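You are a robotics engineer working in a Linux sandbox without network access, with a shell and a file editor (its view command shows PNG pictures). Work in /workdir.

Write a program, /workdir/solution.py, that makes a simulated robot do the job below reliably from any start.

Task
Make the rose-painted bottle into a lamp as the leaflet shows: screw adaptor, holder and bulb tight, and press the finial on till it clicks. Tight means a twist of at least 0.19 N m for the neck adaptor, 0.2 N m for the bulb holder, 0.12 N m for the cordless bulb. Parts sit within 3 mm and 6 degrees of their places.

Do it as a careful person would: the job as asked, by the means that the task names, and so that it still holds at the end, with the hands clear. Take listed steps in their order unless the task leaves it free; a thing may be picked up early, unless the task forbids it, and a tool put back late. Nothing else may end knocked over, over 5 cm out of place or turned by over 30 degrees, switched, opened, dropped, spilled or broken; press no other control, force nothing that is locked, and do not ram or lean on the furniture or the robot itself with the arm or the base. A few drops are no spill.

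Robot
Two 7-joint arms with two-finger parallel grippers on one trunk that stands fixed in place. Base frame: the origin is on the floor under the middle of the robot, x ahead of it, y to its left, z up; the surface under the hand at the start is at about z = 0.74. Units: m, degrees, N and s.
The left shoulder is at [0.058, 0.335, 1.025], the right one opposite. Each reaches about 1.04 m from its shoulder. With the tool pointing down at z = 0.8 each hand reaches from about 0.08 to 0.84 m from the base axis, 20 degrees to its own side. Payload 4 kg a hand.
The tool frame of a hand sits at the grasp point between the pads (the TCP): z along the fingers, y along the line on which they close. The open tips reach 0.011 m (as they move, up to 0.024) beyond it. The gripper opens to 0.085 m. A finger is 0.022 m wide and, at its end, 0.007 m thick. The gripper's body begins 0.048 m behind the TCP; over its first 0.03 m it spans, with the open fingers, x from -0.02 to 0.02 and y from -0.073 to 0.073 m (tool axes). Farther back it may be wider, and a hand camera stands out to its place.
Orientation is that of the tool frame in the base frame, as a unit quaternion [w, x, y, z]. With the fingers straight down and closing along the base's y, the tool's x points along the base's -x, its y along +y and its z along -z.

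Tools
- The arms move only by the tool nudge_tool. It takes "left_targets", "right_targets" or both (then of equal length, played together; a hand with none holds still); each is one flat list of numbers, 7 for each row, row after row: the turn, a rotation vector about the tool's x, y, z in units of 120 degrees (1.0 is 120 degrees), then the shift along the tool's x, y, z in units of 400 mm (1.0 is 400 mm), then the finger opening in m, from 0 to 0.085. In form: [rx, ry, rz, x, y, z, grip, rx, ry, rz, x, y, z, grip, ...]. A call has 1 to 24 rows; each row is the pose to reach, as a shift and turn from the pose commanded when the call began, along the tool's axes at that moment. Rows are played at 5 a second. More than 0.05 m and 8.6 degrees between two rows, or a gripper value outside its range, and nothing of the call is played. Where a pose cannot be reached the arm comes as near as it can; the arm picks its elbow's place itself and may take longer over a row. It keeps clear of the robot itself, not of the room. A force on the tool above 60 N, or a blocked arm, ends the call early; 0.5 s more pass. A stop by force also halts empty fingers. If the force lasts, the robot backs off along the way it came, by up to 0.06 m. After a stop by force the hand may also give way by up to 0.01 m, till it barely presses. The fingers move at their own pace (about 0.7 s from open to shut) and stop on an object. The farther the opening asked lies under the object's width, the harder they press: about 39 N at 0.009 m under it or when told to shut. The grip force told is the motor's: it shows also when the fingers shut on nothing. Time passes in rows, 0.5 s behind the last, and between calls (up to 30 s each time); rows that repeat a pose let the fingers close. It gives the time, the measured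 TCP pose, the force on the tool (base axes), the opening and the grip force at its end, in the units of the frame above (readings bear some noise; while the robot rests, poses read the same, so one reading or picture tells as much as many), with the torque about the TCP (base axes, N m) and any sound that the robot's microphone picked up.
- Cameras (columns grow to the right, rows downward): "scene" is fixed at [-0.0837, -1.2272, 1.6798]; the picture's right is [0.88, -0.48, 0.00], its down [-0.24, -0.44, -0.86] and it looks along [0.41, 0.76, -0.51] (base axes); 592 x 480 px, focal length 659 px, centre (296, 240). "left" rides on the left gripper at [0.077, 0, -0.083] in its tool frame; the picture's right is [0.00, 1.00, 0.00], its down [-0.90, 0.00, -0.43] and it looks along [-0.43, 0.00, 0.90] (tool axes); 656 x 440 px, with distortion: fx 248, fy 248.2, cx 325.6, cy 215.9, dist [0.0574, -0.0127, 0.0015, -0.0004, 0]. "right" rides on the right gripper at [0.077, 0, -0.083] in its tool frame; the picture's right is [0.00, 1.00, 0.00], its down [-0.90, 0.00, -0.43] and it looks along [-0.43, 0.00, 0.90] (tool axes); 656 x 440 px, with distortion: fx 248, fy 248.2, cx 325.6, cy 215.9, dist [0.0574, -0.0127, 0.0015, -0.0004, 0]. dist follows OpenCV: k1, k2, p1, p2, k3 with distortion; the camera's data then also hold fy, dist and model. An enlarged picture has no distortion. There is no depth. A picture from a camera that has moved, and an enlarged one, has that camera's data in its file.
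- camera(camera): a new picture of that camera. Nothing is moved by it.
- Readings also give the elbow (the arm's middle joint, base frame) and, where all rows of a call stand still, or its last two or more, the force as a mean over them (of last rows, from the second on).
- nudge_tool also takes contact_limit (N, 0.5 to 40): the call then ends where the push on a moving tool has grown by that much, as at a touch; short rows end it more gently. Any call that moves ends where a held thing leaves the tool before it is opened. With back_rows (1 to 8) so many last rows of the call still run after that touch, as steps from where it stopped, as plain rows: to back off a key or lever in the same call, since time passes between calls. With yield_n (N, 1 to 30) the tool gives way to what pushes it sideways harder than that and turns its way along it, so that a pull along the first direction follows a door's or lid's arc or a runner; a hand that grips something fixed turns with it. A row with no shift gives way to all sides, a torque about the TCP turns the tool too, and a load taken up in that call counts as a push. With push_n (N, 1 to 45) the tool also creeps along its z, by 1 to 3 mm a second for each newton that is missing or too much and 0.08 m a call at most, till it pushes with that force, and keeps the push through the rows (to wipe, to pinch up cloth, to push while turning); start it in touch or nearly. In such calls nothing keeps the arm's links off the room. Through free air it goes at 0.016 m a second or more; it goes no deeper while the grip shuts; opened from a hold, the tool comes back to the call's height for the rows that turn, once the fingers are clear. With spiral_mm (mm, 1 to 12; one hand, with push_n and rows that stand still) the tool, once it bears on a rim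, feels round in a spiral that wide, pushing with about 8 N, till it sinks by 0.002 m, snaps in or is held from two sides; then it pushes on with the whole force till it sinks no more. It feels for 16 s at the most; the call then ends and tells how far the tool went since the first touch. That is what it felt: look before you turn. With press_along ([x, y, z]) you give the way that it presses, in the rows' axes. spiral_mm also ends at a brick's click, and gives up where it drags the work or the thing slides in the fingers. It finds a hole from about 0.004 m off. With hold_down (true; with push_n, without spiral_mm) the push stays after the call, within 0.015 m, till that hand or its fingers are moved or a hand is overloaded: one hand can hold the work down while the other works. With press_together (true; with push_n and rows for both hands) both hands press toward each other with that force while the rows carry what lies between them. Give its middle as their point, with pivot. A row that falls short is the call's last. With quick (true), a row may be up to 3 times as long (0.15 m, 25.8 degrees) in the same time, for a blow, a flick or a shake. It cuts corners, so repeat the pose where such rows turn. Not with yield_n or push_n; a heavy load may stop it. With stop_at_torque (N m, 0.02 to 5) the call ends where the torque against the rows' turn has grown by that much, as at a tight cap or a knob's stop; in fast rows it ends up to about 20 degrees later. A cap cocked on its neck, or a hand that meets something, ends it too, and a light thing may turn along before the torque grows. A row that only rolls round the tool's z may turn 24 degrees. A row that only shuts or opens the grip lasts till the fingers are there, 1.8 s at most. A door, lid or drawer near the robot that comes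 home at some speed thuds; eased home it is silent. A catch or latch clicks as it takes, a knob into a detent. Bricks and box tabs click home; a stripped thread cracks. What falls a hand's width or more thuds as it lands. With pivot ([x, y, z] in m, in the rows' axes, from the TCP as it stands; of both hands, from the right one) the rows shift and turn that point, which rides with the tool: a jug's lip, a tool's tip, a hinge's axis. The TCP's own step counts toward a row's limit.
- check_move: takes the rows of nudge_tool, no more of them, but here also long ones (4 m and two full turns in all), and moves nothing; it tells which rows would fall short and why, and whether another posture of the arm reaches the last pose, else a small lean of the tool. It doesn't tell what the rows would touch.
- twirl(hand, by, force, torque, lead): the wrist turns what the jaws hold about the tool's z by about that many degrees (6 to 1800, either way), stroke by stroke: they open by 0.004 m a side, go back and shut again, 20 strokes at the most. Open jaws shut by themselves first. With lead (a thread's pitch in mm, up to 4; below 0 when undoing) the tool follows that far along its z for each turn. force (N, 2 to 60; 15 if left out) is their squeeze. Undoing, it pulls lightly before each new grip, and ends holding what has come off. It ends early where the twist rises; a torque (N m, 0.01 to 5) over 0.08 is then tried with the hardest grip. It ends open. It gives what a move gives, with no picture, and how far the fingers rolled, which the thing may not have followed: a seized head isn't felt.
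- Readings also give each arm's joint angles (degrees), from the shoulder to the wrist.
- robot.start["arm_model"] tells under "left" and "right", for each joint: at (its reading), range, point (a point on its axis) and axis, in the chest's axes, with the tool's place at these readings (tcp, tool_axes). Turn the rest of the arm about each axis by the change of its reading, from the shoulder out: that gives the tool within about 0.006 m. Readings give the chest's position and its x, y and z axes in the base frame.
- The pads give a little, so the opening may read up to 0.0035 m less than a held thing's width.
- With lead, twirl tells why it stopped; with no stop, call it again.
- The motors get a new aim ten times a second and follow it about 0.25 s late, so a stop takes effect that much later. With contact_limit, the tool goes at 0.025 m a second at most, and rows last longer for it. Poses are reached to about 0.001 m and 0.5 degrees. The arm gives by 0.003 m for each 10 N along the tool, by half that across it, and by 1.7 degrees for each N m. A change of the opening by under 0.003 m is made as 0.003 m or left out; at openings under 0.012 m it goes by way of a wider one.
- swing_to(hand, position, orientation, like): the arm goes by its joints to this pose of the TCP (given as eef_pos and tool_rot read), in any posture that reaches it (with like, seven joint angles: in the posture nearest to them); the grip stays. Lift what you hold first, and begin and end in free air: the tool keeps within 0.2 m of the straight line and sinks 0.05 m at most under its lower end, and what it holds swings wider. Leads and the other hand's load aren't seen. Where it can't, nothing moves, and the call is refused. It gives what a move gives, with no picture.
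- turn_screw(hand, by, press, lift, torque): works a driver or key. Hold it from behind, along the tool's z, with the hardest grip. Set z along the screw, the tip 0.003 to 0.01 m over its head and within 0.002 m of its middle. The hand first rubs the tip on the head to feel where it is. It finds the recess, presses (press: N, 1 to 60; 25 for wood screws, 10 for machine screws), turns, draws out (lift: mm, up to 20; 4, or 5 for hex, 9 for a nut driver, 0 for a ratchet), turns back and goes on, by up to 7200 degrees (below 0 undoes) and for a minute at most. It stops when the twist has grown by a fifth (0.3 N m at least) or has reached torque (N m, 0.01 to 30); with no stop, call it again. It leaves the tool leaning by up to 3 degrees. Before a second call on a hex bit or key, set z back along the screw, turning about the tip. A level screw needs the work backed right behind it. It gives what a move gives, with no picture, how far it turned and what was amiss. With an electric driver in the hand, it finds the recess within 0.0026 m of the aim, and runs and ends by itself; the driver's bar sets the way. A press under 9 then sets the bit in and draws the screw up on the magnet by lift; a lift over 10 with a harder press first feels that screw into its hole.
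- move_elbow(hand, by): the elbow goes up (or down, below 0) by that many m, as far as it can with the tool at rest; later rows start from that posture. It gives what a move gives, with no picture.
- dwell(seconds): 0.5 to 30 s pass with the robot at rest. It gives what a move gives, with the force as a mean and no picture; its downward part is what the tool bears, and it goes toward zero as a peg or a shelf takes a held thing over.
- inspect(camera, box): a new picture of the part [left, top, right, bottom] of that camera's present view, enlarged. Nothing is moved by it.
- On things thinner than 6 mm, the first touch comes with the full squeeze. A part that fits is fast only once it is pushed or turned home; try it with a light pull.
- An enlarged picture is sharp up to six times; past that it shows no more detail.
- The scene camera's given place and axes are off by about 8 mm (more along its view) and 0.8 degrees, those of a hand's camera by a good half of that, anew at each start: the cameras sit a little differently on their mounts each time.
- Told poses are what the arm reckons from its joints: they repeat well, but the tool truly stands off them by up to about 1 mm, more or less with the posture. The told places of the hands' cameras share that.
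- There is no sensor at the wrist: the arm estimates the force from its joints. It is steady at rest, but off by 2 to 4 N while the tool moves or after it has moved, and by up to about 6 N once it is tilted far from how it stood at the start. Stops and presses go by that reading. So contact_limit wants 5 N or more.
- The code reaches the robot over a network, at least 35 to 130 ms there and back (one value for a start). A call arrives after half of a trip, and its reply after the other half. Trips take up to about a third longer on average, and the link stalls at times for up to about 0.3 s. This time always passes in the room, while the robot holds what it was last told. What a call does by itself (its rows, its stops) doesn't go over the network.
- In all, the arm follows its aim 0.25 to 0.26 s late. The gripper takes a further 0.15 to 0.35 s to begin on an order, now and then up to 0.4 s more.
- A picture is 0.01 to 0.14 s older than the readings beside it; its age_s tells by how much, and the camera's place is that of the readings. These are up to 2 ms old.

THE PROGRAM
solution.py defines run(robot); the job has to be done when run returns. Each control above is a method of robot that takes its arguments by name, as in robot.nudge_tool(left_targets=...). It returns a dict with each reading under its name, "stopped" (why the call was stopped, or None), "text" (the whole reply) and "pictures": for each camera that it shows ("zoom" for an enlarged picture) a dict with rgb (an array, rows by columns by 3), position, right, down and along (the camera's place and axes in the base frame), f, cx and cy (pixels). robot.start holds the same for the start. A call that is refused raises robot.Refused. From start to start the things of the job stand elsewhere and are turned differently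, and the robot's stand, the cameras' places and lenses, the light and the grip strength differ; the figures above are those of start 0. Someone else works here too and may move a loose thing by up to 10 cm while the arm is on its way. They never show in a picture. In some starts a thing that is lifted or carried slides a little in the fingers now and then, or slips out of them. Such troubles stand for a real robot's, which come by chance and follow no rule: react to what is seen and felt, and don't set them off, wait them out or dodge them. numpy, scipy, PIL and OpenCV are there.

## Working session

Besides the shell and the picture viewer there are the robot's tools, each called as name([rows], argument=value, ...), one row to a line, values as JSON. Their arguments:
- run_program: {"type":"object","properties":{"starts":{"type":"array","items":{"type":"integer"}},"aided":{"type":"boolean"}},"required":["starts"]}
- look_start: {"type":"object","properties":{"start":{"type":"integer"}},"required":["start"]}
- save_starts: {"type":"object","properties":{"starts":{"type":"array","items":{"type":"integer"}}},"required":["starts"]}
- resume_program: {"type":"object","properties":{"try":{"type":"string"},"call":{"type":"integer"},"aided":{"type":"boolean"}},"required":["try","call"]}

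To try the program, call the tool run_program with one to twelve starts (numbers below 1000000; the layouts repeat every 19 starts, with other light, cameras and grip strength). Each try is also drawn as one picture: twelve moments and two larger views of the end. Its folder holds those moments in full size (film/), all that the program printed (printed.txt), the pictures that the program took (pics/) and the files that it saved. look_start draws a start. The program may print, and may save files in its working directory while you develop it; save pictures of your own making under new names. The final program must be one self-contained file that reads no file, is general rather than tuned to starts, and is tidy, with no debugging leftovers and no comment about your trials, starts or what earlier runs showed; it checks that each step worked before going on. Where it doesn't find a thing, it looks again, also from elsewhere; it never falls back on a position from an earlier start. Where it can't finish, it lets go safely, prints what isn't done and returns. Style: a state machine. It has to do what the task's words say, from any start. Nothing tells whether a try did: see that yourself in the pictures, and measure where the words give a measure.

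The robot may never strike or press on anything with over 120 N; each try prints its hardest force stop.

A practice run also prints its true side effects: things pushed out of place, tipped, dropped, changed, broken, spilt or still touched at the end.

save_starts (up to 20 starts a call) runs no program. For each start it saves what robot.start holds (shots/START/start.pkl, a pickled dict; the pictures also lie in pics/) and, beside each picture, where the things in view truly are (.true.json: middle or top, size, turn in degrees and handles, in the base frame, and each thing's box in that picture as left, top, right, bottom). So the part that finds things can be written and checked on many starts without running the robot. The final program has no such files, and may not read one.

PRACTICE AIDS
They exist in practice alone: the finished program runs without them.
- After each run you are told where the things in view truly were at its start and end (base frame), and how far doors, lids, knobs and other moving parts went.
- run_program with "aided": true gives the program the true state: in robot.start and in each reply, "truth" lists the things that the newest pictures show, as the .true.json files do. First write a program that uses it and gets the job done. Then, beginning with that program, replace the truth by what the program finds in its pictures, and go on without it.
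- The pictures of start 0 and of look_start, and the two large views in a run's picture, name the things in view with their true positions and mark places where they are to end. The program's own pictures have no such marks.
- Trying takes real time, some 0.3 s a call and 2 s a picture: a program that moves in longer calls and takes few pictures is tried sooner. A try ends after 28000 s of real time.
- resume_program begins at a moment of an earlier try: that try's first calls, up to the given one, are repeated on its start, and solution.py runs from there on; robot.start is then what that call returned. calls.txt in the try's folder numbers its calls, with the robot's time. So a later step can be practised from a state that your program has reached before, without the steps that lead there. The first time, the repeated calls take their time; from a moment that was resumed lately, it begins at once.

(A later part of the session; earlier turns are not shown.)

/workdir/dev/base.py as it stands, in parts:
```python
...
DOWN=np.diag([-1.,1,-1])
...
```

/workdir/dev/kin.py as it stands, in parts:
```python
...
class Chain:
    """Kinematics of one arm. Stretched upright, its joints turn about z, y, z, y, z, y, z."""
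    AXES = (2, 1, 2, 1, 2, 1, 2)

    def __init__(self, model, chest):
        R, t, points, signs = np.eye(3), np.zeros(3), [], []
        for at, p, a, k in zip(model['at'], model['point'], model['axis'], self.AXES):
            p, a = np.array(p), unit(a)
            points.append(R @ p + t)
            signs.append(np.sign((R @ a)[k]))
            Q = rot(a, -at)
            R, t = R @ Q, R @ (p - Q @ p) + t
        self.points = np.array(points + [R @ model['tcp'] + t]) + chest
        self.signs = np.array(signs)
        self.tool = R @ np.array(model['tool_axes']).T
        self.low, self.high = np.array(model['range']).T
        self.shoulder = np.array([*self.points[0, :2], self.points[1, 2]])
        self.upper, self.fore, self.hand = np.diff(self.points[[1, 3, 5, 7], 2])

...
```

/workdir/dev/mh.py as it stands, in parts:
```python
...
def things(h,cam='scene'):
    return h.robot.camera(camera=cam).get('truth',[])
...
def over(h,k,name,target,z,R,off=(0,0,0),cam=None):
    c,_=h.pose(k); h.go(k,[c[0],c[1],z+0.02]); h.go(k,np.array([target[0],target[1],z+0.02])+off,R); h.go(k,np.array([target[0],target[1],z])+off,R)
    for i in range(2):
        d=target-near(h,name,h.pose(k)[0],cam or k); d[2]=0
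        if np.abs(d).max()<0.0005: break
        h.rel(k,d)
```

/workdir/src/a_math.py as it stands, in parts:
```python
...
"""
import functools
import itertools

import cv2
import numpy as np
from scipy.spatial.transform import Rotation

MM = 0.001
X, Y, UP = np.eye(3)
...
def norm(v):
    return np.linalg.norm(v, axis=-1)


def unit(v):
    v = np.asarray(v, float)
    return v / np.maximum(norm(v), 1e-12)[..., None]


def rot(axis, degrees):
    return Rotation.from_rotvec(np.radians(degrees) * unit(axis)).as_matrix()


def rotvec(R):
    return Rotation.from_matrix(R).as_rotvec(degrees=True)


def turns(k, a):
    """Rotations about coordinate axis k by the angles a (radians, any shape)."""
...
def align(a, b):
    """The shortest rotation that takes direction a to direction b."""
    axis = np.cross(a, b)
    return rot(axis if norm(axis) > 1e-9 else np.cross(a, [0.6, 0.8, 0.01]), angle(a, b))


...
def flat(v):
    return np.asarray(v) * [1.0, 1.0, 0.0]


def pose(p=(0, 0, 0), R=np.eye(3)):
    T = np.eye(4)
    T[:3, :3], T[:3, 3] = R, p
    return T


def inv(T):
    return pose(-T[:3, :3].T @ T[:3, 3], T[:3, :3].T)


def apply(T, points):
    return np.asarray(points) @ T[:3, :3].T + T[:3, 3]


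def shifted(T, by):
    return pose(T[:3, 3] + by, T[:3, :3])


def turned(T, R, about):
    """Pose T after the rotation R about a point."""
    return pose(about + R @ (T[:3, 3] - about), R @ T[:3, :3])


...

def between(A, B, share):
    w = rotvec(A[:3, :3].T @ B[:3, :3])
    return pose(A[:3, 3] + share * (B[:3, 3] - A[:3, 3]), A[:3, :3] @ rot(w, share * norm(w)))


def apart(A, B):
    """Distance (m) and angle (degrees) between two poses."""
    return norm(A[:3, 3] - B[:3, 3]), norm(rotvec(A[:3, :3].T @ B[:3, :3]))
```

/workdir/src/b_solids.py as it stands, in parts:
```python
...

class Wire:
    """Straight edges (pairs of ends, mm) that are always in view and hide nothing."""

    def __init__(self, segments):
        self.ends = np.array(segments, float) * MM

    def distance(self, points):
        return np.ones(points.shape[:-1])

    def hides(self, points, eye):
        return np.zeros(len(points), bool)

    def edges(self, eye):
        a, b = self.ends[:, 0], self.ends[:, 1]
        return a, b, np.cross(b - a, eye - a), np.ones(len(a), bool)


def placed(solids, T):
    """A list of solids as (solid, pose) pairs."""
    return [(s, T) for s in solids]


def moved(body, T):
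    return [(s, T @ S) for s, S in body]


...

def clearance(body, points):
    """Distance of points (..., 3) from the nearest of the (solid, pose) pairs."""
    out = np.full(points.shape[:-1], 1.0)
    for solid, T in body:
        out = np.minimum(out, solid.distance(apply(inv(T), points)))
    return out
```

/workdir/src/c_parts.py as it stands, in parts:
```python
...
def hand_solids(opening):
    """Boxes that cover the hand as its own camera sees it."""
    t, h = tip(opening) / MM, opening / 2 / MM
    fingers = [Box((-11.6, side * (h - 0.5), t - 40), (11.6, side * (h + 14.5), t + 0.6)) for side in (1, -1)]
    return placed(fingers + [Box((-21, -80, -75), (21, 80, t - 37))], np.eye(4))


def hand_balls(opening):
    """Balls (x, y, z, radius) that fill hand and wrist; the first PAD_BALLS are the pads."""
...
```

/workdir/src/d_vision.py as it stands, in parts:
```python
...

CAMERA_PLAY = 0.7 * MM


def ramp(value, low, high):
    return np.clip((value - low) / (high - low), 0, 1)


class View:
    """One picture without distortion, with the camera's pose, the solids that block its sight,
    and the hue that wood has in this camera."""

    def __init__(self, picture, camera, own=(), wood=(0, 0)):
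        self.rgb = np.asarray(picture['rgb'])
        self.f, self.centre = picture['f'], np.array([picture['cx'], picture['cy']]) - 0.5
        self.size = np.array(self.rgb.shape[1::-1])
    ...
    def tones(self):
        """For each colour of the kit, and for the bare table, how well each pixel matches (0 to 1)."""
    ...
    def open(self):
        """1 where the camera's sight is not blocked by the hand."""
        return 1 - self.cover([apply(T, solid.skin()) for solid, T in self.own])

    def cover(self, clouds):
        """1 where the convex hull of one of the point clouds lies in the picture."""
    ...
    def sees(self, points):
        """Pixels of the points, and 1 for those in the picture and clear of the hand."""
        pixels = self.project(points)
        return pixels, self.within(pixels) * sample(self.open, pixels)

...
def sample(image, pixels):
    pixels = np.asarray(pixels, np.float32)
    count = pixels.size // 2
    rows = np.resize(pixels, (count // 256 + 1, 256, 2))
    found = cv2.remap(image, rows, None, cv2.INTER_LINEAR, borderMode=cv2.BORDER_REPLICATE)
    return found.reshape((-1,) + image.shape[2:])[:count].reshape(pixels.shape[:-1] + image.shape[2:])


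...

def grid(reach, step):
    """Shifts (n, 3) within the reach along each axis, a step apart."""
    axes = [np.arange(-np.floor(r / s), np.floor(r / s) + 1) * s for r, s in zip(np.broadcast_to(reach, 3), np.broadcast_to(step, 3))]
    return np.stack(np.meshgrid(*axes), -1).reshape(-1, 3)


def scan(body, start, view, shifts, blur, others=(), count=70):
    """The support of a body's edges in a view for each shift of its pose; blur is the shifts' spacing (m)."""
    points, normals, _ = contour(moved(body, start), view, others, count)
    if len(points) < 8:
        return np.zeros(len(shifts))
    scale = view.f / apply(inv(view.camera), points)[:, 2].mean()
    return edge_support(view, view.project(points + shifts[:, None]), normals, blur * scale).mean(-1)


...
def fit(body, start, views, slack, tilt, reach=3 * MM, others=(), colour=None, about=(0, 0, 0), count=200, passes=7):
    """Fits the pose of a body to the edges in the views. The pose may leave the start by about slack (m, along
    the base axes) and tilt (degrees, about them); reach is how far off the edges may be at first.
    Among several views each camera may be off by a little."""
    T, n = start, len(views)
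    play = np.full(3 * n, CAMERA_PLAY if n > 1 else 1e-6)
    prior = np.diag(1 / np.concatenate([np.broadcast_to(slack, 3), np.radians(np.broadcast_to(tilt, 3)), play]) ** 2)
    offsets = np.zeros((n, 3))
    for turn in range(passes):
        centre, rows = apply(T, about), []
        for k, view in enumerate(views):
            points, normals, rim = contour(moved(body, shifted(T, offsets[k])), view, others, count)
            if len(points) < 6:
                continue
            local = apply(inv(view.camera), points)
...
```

```bash
cd /workdir; python - <<'E'
import re
s=open('src/a_math.py').read()
s=s.replace("import functools\nimport itertools\n","import collections\nimport functools\nimport itertools\n")
s=s.replace("from scipy.spatial.transform import Rotation","from scipy import ndimage\nfrom scipy.sparse.csgraph import dijkstra\nfrom scipy.spatial.distance import cdist\nfrom scipy.spatial.transform import Rotation")
s=s.replace('''def apply(T, points):
    return np.asarray(points) @ T[:3, :3].T + T[:3, 3]


def shifted(T, by):
    return pose(T[:3, 3] + by, T[:3, :3])
''','''def apply(T, points):
    """Points moved by a pose, or by each pose of a stack."""
    origin = T[:3, 3] if T.ndim == 2 else T[..., None, :3, 3]
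    return np.asarray(points) @ np.swapaxes(T[..., :3, :3], -1, -2) + origin


def shifted(T, by):
    """Poses after a shift in the base frame; stacks of either broadcast."""
    T = T + np.zeros(np.shape(by)[:-1] + (1, 1))
    T[..., :3, 3] += by
    return T
''')
s=s.replace('''def between(A, B, share):''','''def levelled(T):
    """Pose T, spun about its own z till its y is level."""
    y = np.cross(UP, T[:3, 2])
    return T if norm(y) < 0.02 else pose(T[:3, 3], np.c_[np.cross(unit(y), T[:3, 2]), unit(y), T[:3, 2]])


def between(A, B, share):''')
s=s.replace('''def apart(A, B):''','''def ramp(value, low, high):
    return np.clip((value - low) / (high - low), 0, 1)


def grid(reach, step):
    """Shifts (n, 3) within the reach along each axis, a step apart."""
    axes = [np.arange(-np.floor(r / s), np.floor(r / s) + 1) * s for r, s in zip(np.broadcast_to(reach, 3), np.broadcast_to(step, 3))]
    return np.stack(np.meshgrid(*axes), -1).reshape(-1, 3)


def apart(A, B):''')
open('src/a_math.py','w').write(s)

s=open('src/d_vision.py').read()
s=s.replace('''def ramp(value, low, high):
    return np.clip((value - low) / (high - low), 0, 1)


''','')
i=s.index('def grid'); j=s.index('def scan')
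s=s[:i]+s[j:]
s=s.replace("CAMERA_PLAY = 0.7 * MM\n","NEAR_PLAY, FAR_PLAY = 0.15 * MM, 0.7 * MM\n")
s=s.replace("""    play = np.full(3 * n, CAMERA_PLAY if n > 1 else 1e-6)
""","""    alike = max(apart(views[0].camera, view.camera)[1] for view in views) < 20
    play = np.full(3 * n, 1e-6 if n == 1 else NEAR_PLAY if alike else FAR_PLAY)
""")
s=s.replace("Among several views each camera may be off by a little.","Among several views each camera may be off by a little, more so if they were taken in unlike postures.")
open('src/d_vision.py','w').write(s)

s=open('src/b_solids.py').read()
s=s.replace('''class Wire:
    """Straight edges (pairs of ends, mm) that are always in view and hide nothing."""

    def __init__(self, segments):
        self.ends = np.array(segments, float) * MM

    def distance(self, points):
        return np.ones(points.shape[:-1])
''','''class Balls:
    """A solid made of balls (x, y, z, radius), for clearance only."""

    def __init__(self, balls):
        self.centres, self.radii = balls[:, :3], balls[:, 3]
        self.low, self.high = (self.centres - self.radii[:, None]).min(0), (self.centres + self.radii[:, None]).max(0)

    def distance(self, points):
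        return (cdist(points, self.centres) - self.radii).min(-1)


class Wire:
    """Straight edges (pairs of ends, mm) that are always in view and hide nothing."""

    def __init__(self, segments):
        self.ends = np.array(segments, float) * MM
        self.low, self.high = np.ones(3), -np.ones(3)
''')
i=s.index('def clearance')
s=s[:i]+'''def clearance(body, points, far=0.1):
    """Distance of points (..., 3) from the nearest of the (solid, pose) pairs, or far if that is less."""
    shape, points = points.shape[:-1], points.reshape(-1, 3)
    out, low, high = np.full(len(points), far), points.min(0, initial=9), points.max(0, initial=-9)
    for solid, T in body:
        middle = apply(T, (solid.low + solid.high) / 2)
        if norm(middle - middle.clip(low, high)) < norm(solid.high - solid.low) / 2 + far:
            local = apply(inv(T), points)
            near = ((local > solid.low - far) & (local < solid.high + far)).all(-1)
            if near.any():
                out[near] = np.minimum(out[near], solid.distance(local[near]))
    return out.reshape(shape)
'''
open('src/b_solids.py','w').write(s)
E
cat > src/f_chain.py <<'E'
# ---------------------------------------------------------------- kinematics

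LINK_RADIUS = 0.055


class Chain:
    """Kinematics of one arm. Stretched upright, its joints turn about z, y, z, y, z, y, z."""
    AXES = (2, 1, 2, 1, 2, 1, 2)

    def __init__(self, model, chest):
        R, t, points, signs = np.eye(3), np.zeros(3), [], []
        for at, p, a, k in zip(model['at'], model['point'], model['axis'], self.AXES):
            points.append(R @ p + t)
            signs.append(np.sign((R @ a)[k]))
            Q = rot(a, -at)
            R, t = R @ Q, R @ (p - Q @ p) + t
        self.points = np.array(points + [R @ model['tcp'] + t]) + chest
        self.signs = np.array(signs)
        self.tool = R @ np.array(model['tool_axes']).T
        self.low, self.high = np.array(model['range']).T
        self.shoulder = np.array([*self.points[0, :2], self.points[1, 2]])
        self.upper, self.fore, self.hand = np.diff(self.points[[1, 3, 5, 7], 2])
        self.column = self.shoulder - np.outer(np.linspace(0, 0.25, 5), UP)

    def forward(self, q):
        """For joint angles (..., 7; degrees): the tool's pose, and points along upper arm and forearm."""
        a = np.radians(q) * self.signs
        R, P = np.eye(3), [np.broadcast_to(self.points[0], a.shape[:-1] + (3,))]
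        for i, k in enumerate(self.AXES):
            R = R @ turns(k, a[..., i])
            P.append(P[-1] + R @ (self.points[i + 1] - self.points[i]))
        T = shifted(np.eye(4), P[7])
        T[..., :3, :3] = R @ self.tool
        return T, np.stack([P[i] + share * (P[i + 2] - P[i]) for i in (1, 3) for share in (0.2, 0.4, 0.6, 0.8, 1)], -2)

    def _solve(self, wrist, R, swivel, flip):
        reach = wrist - self.shoulder
        bend = np.arccos(np.clip((norm(reach) ** 2 - self.upper ** 2 - self.fore ** 2) / (2 * self.upper * self.fore), -1, 1))
        lift = np.arctan2(self.fore * np.sin(bend), self.upper + self.fore * np.cos(bend))[..., None]
        ahead = unit(reach)
        side = unit(np.cross(UP, ahead))
        out = np.cos(swivel)[..., None] * np.cross(ahead, side) + np.sin(swivel)[..., None] * side
        y, z = np.cross(out, ahead), np.cos(lift) * ahead + np.sin(lift) * out
        upper = np.stack([np.cross(y, z), y, z], -1)
        rest = np.swapaxes(upper @ turns(1, bend), -1, -2) @ R @ self.tool.T

        def euler(M, s):
            return [np.arctan2(s * M[..., 1, 2], s * M[..., 0, 2]), s * np.arccos(np.clip(M[..., 2, 2], -1, 1)),
                    np.arctan2(s * M[..., 2, 1], -s * M[..., 2, 0])]
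        return np.degrees(np.stack(euler(upper, 1) + [bend] + euler(rest, flip), -1)) * self.signs

    def inverse(self, T, swivel, flip):
        """Joint angles for tool poses, the elbow's swivel (radians from straight up) and the wrist's side (1 or -1), and the
        room to the nearest joint limit (degrees; below 0 there is no solution). All arguments broadcast."""
        p, R = T[..., :3, 3], T[..., :3, :3]
        shape = np.broadcast_shapes(p.shape[:-1], np.shape(swivel), np.shape(flip))
        wrist = np.broadcast_to(p - self.hand * R[..., 2], shape + (3,))
        for _ in range(3):
            q = self._solve(wrist, R, np.broadcast_to(swivel, shape), flip)
            miss = p - self.forward(q)[0][..., :3, 3]
            wrist = wrist + miss
        return q, np.where(norm(miss) < 0.003, np.minimum(q - self.low, self.high - q).min(-1), -1.0)

    def manner(self, q):
        """The elbow's swivel and the wrist's side in a posture."""
        a = np.radians(q) * self.signs
        upper = turns(2, a[0]) @ turns(1, a[1]) @ turns(2, a[2])
        ahead = unit(self.upper * upper[:, 2] + self.fore * (upper @ turns(1, a[3]))[:, 2])
        side = unit(np.cross(UP, ahead))
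        return np.arctan2(upper[:, 2] @ side, upper[:, 2] @ np.cross(ahead, side)), np.copysign(1, a[5])
E
cat > dev/k1.py <<'E'
exec(open('/workdir/dev/off.py').read())
for s in (0,4,7,15):
    st=pickle.load(open(f'shots/{s}/start.pkl','rb'))
    for h in('left','right'):
        c=Chain(st['arm_model'][h],np.array(st['chest position'])); q=np.array(st[h+'_joint angles'])
        T,L=c.forward(q); sw,fl=c.manner(q)
        print(s,h,q,(T[:3,3]-st[h+'_eef_pos'])*1e3,(L[4]-st[h+'_elbow'])*1e3,np.degrees(sw).round(),fl,c.inverse(T,sw,fl)[0]-q,c.signs)
print(st['chest position'],st['chest axes'])
E
python dev/k1.py
```

```text
0 left [-27.3  30.6 -65.   82.8  27.8  83.8 142.6] [-0.0284 -0.7779  0.1707] [-0.3745  0.0198  0.239 ] 35.0 1.0 [-0.0031 -0.0014 -0.0036  0.004  -0.0003 -0.0013 -0.0015] [-1.  1.  1.  1.  1.  1.  1.]
0 right [ -3.   17.2 -38.9  79.7  10.7  86.8 144.8] [ 0.1395 -0.2672  0.0102] [ 0.1063 -0.1866  0.2357] -15.0 1.0 [-0.0041 -0.0023 -0.005   0.0038 -0.0002 -0.0011 -0.0014] [ 1.  1. -1.  1. -1.  1. -1.]
4 left [  22.9   31.1   46.2   80.3  -22.5   77.9 -156.3] [ 0.3287 -0.1161  0.0599] [-0.3888 -0.2921 -0.5445] -26.0 1.0 [-0.0012  0.001  -0.0014 -0.0022 -0.0001  0.0008 -0.0009] [-1.  1.  1.  1.  1.  1.  1.]
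4 right [ -4.8  18.8 -42.3  83.1  12.6  82.9 142.5] [ 0.4197 -0.0503 -0.0343] [ 0.3093 -0.0816 -0.6718] -17.0 1.0 [-0.0039 -0.0022 -0.0048  0.0039 -0.0002 -0.0012 -0.0015] [ 1.  1. -1.  1. -1.  1. -1.]
7 left [-15.6  23.4 -43.3  79.1  15.9  83.7 152.9] [-0.5142 -0.1508  0.2109] [ 0.1682 -0.2834 -0.3833] 20.0 1.0 [-0.0023 -0.0016 -0.0028  0.0031 -0.0002 -0.001  -0.0011] [-1.  1.  1.  1.  1.  1.  1.]
7 right [ -9.   31.5 -47.3  77.8  23.   80.4 142.3] [-0.1672  0.5037  0.5507] [ 0.1438 -0.2182  0.0128] -27.0 1.0 [-0.0014 -0.0011 -0.0016  0.0025 -0.0001 -0.001  -0.0009] [ 1.  1. -1.  1. -1.  1. -1.]
15 left [  11.3   30.2   51.8   75.5  -23.4   85.  -141.4] [ 0.7751 -0.894   0.2191] [ 0.4444 -0.6919  0.2544] -29.0 1.0 [-0.0019  0.0013 -0.0022 -0.003  -0.0002  0.001  -0.0013] [-1.  1.  1.  1.  1.  1.  1.]
15 right [ 15.3  21.3 -23.4  76.3   8.5  84.2 142. ] [-0.2273 -0.2528  0.0153] [ 0.0269 -0.4316  0.0473] -11.0 1.0 [-0.0003 -0.0004 -0.0003  0.0006 -0.0001 -0.     -0.0003] [ 1.  1. -1.  1. -1.  1. -1.]
[0.0001, -0.0001, 1.0251] [[1.0, 0.0004, 0.0], [-0.0004, 1.0, 0.0], [0.0, 0.0, 1.0]]
```

```bash
cd /workdir; python - <<'E'
import pickle,glob
L=pickle.load(open('runs/008_start0/log.pkl','rb'))
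for l in L:
    if l['tag'].startswith('fing'): print(l['tag'],l['pic']['rgb'].shape,{k:v for k,v in l['pic'].items() if k in('f','cx','cy')})
import json
for f in sorted(glob.glob('runs/017_start0/pics/*zoom*.json'))[:3]+sorted(glob.glob('runs/016_start0/pics/*zoom*.json'))[:3]:
    import cv2; print(f,cv2.imread(f[:-5]+'.png').shape,{k:v for k,v in json.load(open(f)).items() if k in('f','cx','cy')})
E
grep -n "shot" dev/base.py dev/h2.py dev/mh.py | head; grep -n "def shot" -A8 dev/h2.py dev/base.py | head -30
```

```text
fingL (444, 656, 3) {'f': 866.1, 'cx': 721.6, 'cy': -64.5}
fingR (444, 656, 3) {'f': 865.6, 'cx': -65.5, 'cy': -64.5}
fing (444, 656, 3) {'f': 476.2, 'cx': 328.7, 'cy': 33.8}
fingL (444, 656, 3) {'f': 866.1, 'cx': 721.6, 'cy': -64.5}
fingR (444, 656, 3) {'f': 865.6, 'cx': -65.5, 'cy': -64.5}
fing (444, 656, 3) {'f': 476.2, 'cx': 328.7, 'cy': 33.8}
runs/016_start0/pics/113_zoom.json (444, 656, 3) {'f': 450.5, 'cx': 327.0, 'cy': 119.1}
dev/h2.py:21:    def shot(s,h,box,tag=''):
dev/h2.py:21:    def shot(s,h,box,tag=''):
dev/h2.py-22-        r=s.robot.inspect(camera=h,box=[int(b) for b in box]); z=r['pictures']['zoom']
dev/h2.py-23-        s.log.append(dict(tag=tag,hand=h,pic=z,box=box,read={k:v for k,v in s.r.items() if k!='pictures'})); return z
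dev/h2.py-24-    def save(s,name='log.pkl'): pickle.dump(s.log,open(name,'wb'))
```

```bash
cd /workdir; cat > src/g_world.py <<'E'
# ---------------------------------------------------------------- what is known of the table

class Part:
    """One part of the kit: its pose (None while unknown or in a hand), and whether it has its place in the lamp."""

    def __init__(self, kind):
        self.kind, self.pose, self.mounted = kind, None, False

    @property
    def middle(self):
        return apply(self.pose, self.kind.middle)


class World:
    """The board, the parts, and the heights of all other things on the table, which are called clutter."""
    CORNER, CELLS, STEP, TALLEST = np.array([0.0, -0.9, TABLE]), (120, 180, 45), 0.01, 0.27
    TRUNK = placed([Box((-400, -120, 0), (70, 120, 2000))], np.eye(4))

    def __init__(self, kinds):
        self.parts, self.board = [Part(kind) for kind in kinds], None
        self.map_clutter([])

    def body(self, without=(), near=None):
        """The solids of board and parts, or of those parts that are near a point."""
        found = [] if self.board is None else placed(BOARD, self.board)
        for part in self.parts:
            if part.pose is not None and part not in without and (near is None or norm(part.middle - near) < 0.17):
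                found += part.kind.at(part.pose)
        return found

    def ground(self, points):
        on_board = (np.abs(apply(inv(self.board), points)[..., :2]) < BOARD[0].high[:2]).all(-1)
        return np.where(on_board, BOARD_TOP, TABLE)

    def room(self, points, without=()):
        """Distance of points from the table and all known things."""
        return np.minimum(clearance(self.body(without) + self.TRUNK, points), points[..., 2] - TABLE)

    def clutter(self, points):
        """Distance of points from the clutter, below 0 inside it."""
        cells = np.moveaxis((points - self.CORNER) / self.STEP, -1, 0)
        return ndimage.map_coordinates(self.field, cells, order=1, mode='nearest')

    def map_clutter(self, views):
        """Whatever has not been seen through, down to the bare table or a known part, counts as clutter."""
        points = self.CORNER + np.moveaxis(np.indices(self.CELLS), 0, -1) * self.STEP
        front = 0.2 if self.board is None else self.board[0, 3] + BOARD[0].low[0]
        solid = (points[..., 0] > front) & (points[..., 2] < TABLE + self.TALLEST)
        for view in views:
            known = view.cover([apply(part.pose, part.kind.skin) for part in self.parts if part.pose is not None])
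            bare = cv2.morphologyEx((view.tones['table'] > 0.5).astype(np.float32), cv2.MORPH_OPEN, np.ones((7, 7)))
            bare = cv2.morphologyEx(np.maximum(bare, cv2.dilate(known, np.ones((9, 9)))), cv2.MORPH_CLOSE, np.ones((37, 37)))
            pixels, seen = view.sees(points[solid])
            solid[solid] = seen * sample(bare, pixels) < 0.5
        solid = np.logical_and.accumulate(solid, 2)
        solid &= ndimage.binary_opening(solid[..., 1], np.ones((3, 3)))[..., None]
        self.field = (ndimage.distance_transform_edt(~solid) - ndimage.distance_transform_edt(solid)) * self.STEP

    def shift_lamp(self, T):
        """Moves all that stands on the foot by T."""
        for part in self.parts:
            if part.mounted:
                part.pose = T @ part.pose
E
cat > src/h_arm.py <<'E'
# ---------------------------------------------------------------- the arms

class Trouble(Exception):
    """A step went wrong."""


class Arm:
    """One arm with its hand and camera: readings, straight moves, pictures, and free paths through the air."""
    SWIVELS, FLIPS = np.radians(np.arange(-100, 101, 20)), np.array([1.0, -1.0])
    MARGIN = 0.025

    def __init__(self, robot, name, world):
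        self.robot, self.name, self.world, self.other = robot, name, world, None
        self.side = 1 if name == 'left' else -1
        self.chain = Chain(robot.start['arm_model'][name], np.array(robot.start['chest position']))
        self.lens = robot.start['pictures'][name]
        self.mount, self.wood, self.bias = MOUNT, (0, 0), np.zeros(3)
        self.grip, self.part, self.hold = WIDE, None, None
        self.random = np.random.default_rng(0)
        self.read(robot.start)

    def read(self, reply):
        position, turn, self.q, self.opening, self.force, self.moment = (np.array(reply[f'{self.name}_{key}'], float) for key in (
            'eef_pos', 'tool_rot', 'joint angles', 'opening', 'ft_force', 'moment'))
        self.pose = pose(position + self.bias, Rotation.from_quat(np.roll(turn, -1)).as_matrix())

    def call(self, control, **arguments):
        reply = getattr(self.robot, control)(**arguments)
        self.read(reply)
        self.other.read(reply)
        return reply

    # Straight moves

    def play(self, rows, base, **options):
        """Plays tool poses as rows from the base pose; returns why the call was stopped, if it was."""
        steps = [np.r_[rotvec(D[:3, :3]) / 120, D[:3, 3] / 0.4, self.grip] for D in inv(base) @ np.array(rows)]
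        return self.call('nudge_tool', **{f'{self.name}_targets': np.concatenate(steps).round(6).tolist()}, **options)['stopped']

    def slide(self, goal, row=0.03, **options):
        """Moves the tool along a straight line in rows of at most this length; returns why it was stopped, if it was."""
        distance, turn = apart(self.pose, goal)
        count = int(max(distance / row, turn / 7)) + 1
        rows = [between(self.pose, goal, k / count) for k in range(count + 1)]
        for k in range(0, count, 24):
            stopped = self.play(rows[k + 1:k + 25], rows[k], **options)
            if stopped:
                return stopped
        return None

    def move(self, goal, within=3 * MM, row=0.03):
        """Moves the tool through free air, and corrects what is left over."""
        for _ in range(4):
            stopped = self.slide(goal, row)
            if stopped:
                raise Trouble(f'the {self.name} arm was stopped: {stopped}')
            distance, turn = apart(self.pose, goal)
            if distance < within and turn < 0.3 + within / MM / 2:
                return
        if distance > within + 2 * MM or turn > 3:
            raise Trouble(f'the {self.name} arm falls short')

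    def feel(self, goal, row=5 * MM, limit=6):
        """Moves the tool till it touches something; returns how far it is short of the goal."""
        way = unit(goal[:3, 3] - self.pose[:3, 3])
        self.slide(goal, row, contact_limit=limit)
        return float((goal[:3, 3] - self.pose[:3, 3]) @ way)

    def set_grip(self, opening):
        self.grip = opening
        self.play([self.pose], self.pose)

    # Pictures

    def shoot(self, box):
        """An enlarged picture and the tool's pose; the camera's data give that more finely than the readings."""
        picture = self.robot.inspect(camera=self.name, box=[int(edge) for edge in box])['pictures']['zoom']
        axes = Rotation.from_matrix(np.c_[picture['right'], picture['down'], picture['along']]).as_matrix()
        tool = pose(picture['position'], axes) @ inv(MOUNT)
        self.bias, self.pose = self.bias + tool[:3, 3] - self.pose[:3, 3], tool
        return picture

    def frame(self, points):
        """The box of the camera's picture that holds the points (tool frame)."""
        local = apply(inv(MOUNT), points)
        pixels = self.lens['f'] * local[:, :2] / np.maximum(local[:, 2:], 0.03) + (self.lens['cx'], self.lens['cy'])
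        size = np.array(self.lens['rgb'].shape[1::-1])
        half = np.clip(np.ptp(pixels, axis=0) / 2 + 18, 37, size / 2)
        middle = np.clip((pixels.min(0) + pixels.max(0)) / 2, half, size - half)
        return np.r_[middle - half, middle + half]

    def own(self):
        """The solids of the hand and of what it holds, in the tool frame."""
        if self.part is None:
            return hand_solids(self.grip)
        return hand_solids(self.opening) + self.part.kind.at(self.hold)

    def look(self, points=None):
        """A view of the points, or a wide view."""
        picture = self.shoot((106, 0, 546, 298) if points is None else self.frame(apply(inv(self.pose), points)))
        return View(picture, self.pose @ self.mount, moved(self.own(), self.pose), self.wood)

    def look_at_load(self):
        """A view, in the tool frame, of the part in the hand."""
        picture = self.shoot(self.frame(apply(self.hold, self.part.kind.skin)))
        return View(picture, self.mount, hand_solids(self.opening), self.wood)

    # Clearance

    def balls(self):
        """Balls (x, y, z, radius) that fill the hand and what it holds, in the tool frame."""
        if self.part is None:
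            return hand_balls(self.grip)
        return np.concatenate([hand_balls(self.opening), self.part.kind.balls(self.hold)])

    def body(self):
        """The whole arm as an obstacle."""
        balls, links = self.balls(), np.concatenate([self.chain.forward(self.q)[1], self.chain.column])
        return [(Balls(balls[balls[:, 3] > 4 * MM]), self.pose), (Balls(np.c_[links, np.full(len(links), LINK_RADIUS)]), np.eye(4))]

    def room(self, centres, radii, shy=True, without=()):
        """The clearance of balls from things, and with shy from the other arm, which is given a wider berth."""
        room = np.minimum(self.world.room(centres, without), self.world.clutter(centres) + 0.01)
        if shy:
            room = np.minimum(room, clearance(self.other.body(), centres, 0.13) - 0.02)
        return room - radii

    def arm_room(self, T, links, shy=True):
        """The clearance of the links from things, and of wrist and hand from the arm's own column and upper arm."""
        hand = apply(T, [(0, 0, -0.02), (0, 0, -0.1), (0.06, 0, -0.11), (0, 0, -0.19)])
        near = np.concatenate([np.broadcast_to(self.chain.column, links.shape[:-2] + (5, 3)), links[..., :4, :]], -2)
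        own = norm(np.concatenate([hand, links[..., 9:, :]], -2)[..., None, :] - near[..., None, :, :]).min((-1, -2)) - 2 * LINK_RADIUS
        return np.minimum(own, self.room(links, LINK_RADIUS, shy).min(-1))

    def posture_room(self, q):
        (T, links), balls = self.chain.forward(q), self.balls()
        return np.minimum(self.arm_room(T, links), self.room(apply(T, balls[:, :3]), balls[:, 3]).min(-1))

    # Postures and paths

    def postures(self, paths, shy=True, haste=0.4):
        """For each short path of tool poses (paths, poses, 4, 4): the best posture for its first pose, and that one's cost."""
        q, room = self.chain.inverse(paths[:, None, None], self.SWIVELS[:, None, None], self.FLIPS[:, None])
        room = np.where(np.abs(q - q[..., :1, :]).max((-1, -2)) < 75, room.min(-1), -1)
        bent = np.abs(q[..., [1, 5]]).min((-1, -2))
        q = q[..., 0, :]
        cost = np.where(room > 2, 2 * ramp(-room, -25, 0) ** 2 + 0.5 * ramp(-bent, -25, 0) + haste * np.abs(q - self.q).max(-1) / 90
                        + 0.3 * (self.SWIVELS[:, None] - 0.4 * self.side) ** 2, np.inf)
        able = np.isfinite(cost)
        if able.any():
            gap = self.arm_room(*self.chain.forward(q[able]), shy)
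            cost[able] += np.where(gap > -0.02, 4 * ramp(-gap, -0.04, 0.02) ** 2, np.inf)
        cost, q = cost.reshape(len(paths), -1), q.reshape(len(paths), -1, 7)
        return q[np.arange(len(paths)), cost.argmin(1)], cost.min(1)

    def reaches(self, tools, q):
        """Which tool poses the arm reaches by a short move from a posture."""
        swivel, flip = self.chain.manner(q)
        found, room = self.chain.inverse(tools[..., None, :, :], swivel + np.array([-0.2, 0, 0.2]), flip)
        return ((room > 3) & (np.abs(found - q).max(-1) < 60)).any(-1)

    def route(self, goal):
        """Postures from the present one to the goal, with free straight joint moves between them."""
        ends = np.array([self.q, goal])
        nodes = [ends]
        for q in ends:
            T = self.chain.forward(q)[0]
            rises = [h * UP + back * unit(flat(self.chain.shoulder - T[:3, 3])) for h in (0.05, 0.12, 0.25) for back in (0, 0.1)]
            raised, room = self.chain.inverse(shifted(T, np.array(rises + [-0.06 * T[:3, 2]])), *self.chain.manner(q))
            nodes.append(raised[room > 2])
        spread = np.array([25, 20, 20, 20, 25, 25, 25]) * self.random.normal(size=(150, 7)) * self.random.uniform(0.5, 1.8, (150, 1))
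        between_ends = self.q + self.random.uniform(0, 1, (150, 1)) * (goal - self.q) + spread - (0, 12, 0, 0, 0, 0, 0)
        nodes = np.concatenate(nodes + [between_ends.clip(self.chain.low + 5, self.chain.high - 5)])
        end_room = self.posture_room(ends)

        def free(q):
            slack = end_room[:, None] - 3 * MM + 0.6 * MM * np.maximum(np.abs(q - ends[:, None])[..., :6].max(-1) - 3, 0)
            return self.posture_room(q) >= np.minimum(self.MARGIN, slack.min(0))

        nodes = nodes[free(nodes)]
        lengths = cdist(nodes, nodes, 'chebyshev') + 0.3 * cdist(nodes, nodes) + 20
        checked = set()
        for _ in range(400):
            before = dijkstra(lengths, indices=0, return_predecessors=True)[1]
            if before[1] < 0:
                break
            path = [1]
            while path[0]:
                path.insert(0, before[path[0]])
            for a, b in zip(path, path[1:]):
                if (a, b) not in checked and not free(np.linspace(nodes[a], nodes[b], 2 + int(np.abs(nodes[a] - nodes[b]).max() / 2))).all():
                    lengths[a, b] = lengths[b, a] = np.inf
                    break
                checked.add((a, b))
            else:
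                return nodes[path]
        raise Trouble(f'the {self.name} arm finds no free way')

    def pieces(self, start, end):
        """A straight joint move, cut so that the tool keeps close to a straight line in each piece."""
        line = self.chain.forward(np.linspace(start, end, 11))[0][:, :3, 3]
        if norm(line - np.linspace(line[0], line[-1], 11)).max() < 0.1 and line[:, 2].min() > line[[0, -1], 2].min() - 0.025:
            return [end]
        return self.pieces(start, (start + end) / 2) + self.pieces((start + end) / 2, end)

    def travel(self, goal, like):
        """Goes round all obstacles to a tool pose, in the manner of a posture."""
        q, room = self.chain.inverse(goal, *self.chain.manner(like))
        q = q if room > 1 else like
        line = np.array([between(self.pose, goal, share) for share in np.linspace(0, 1, 9)])
        balls = self.balls()
        if np.abs(q - self.q).max() < 45:
            room = self.room(apply(line, balls[:, :3]), balls[:, 3]).min(-1)
            if self.reaches(line, self.q).all() and room.min() > min(room[0] - MM, room[-1] - MM, self.MARGIN):
                return self.move(goal)
        route = self.route(q)
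        stops = [stop for a, b in zip(route, route[1:]) for stop in self.pieces(a, b)]
        for stop in stops:
            T = goal if stop is stops[-1] else self.chain.forward(stop)[0]
            stopped = self.call('swing_to', hand=self.name, position=(T[:3, 3] - self.bias).tolist(), like=stop.tolist(),
                                orientation=np.roll(Rotation.from_matrix(T[:3, :3]).as_quat(), 1).tolist())['stopped']
            if stopped:
                raise Trouble(f'the {self.name} arm was stopped: {stopped}')

    def go_to_best(self, tools, costs=0):
        """Travels to the most convenient of several tool poses."""
        balls = self.balls()
        q, cost = self.postures(tools[:, None])
        cost = cost + costs + 5 * ramp(-self.room(apply(tools, balls[:, :3]), balls[:, 3]).min(-1), -self.MARGIN, 0.02)
        if not np.isfinite(cost.min()):
            raise Trouble(f'the {self.name} arm cannot reach there')
        self.travel(tools[cost.argmin()], q[cost.argmin()])

    def park(self):
        """Takes the arm out of the other one's way."""
        place = np.array([0.33, 0.52 * self.side, 1.1])
        if norm(self.pose[:3, 3] - place) > 0.05:
            self.go_to_best(np.array([pose(place, rot(UP, yaw) @ DOWN) for yaw in range(0, 360, 20)]))

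    def overlook(self, point, height):
        """A wide view of the table round a point, from about this far above it."""
        sight = unit(MOUNT[:3, :3] @ (0, -0.25, 1))
        tools, costs = [], []
        for lean, yaw in itertools.product((-15, 0, 15, 30, 45), range(0, 360, 30)):
            ray = rot(np.cross(flat(point - self.chain.shoulder), UP), lean) @ -UP
            R = align(rot(UP, yaw) @ DOWN @ sight, ray) @ rot(UP, yaw) @ DOWN
            tools.append(pose(point + ray * height / ray[2] - R @ MOUNT[:3, 3], R))
            costs.append((lean / 25) ** 2)
        self.go_to_best(np.array(tools), np.array(costs))
        return self.look()
E
```

```text
(no output)
```

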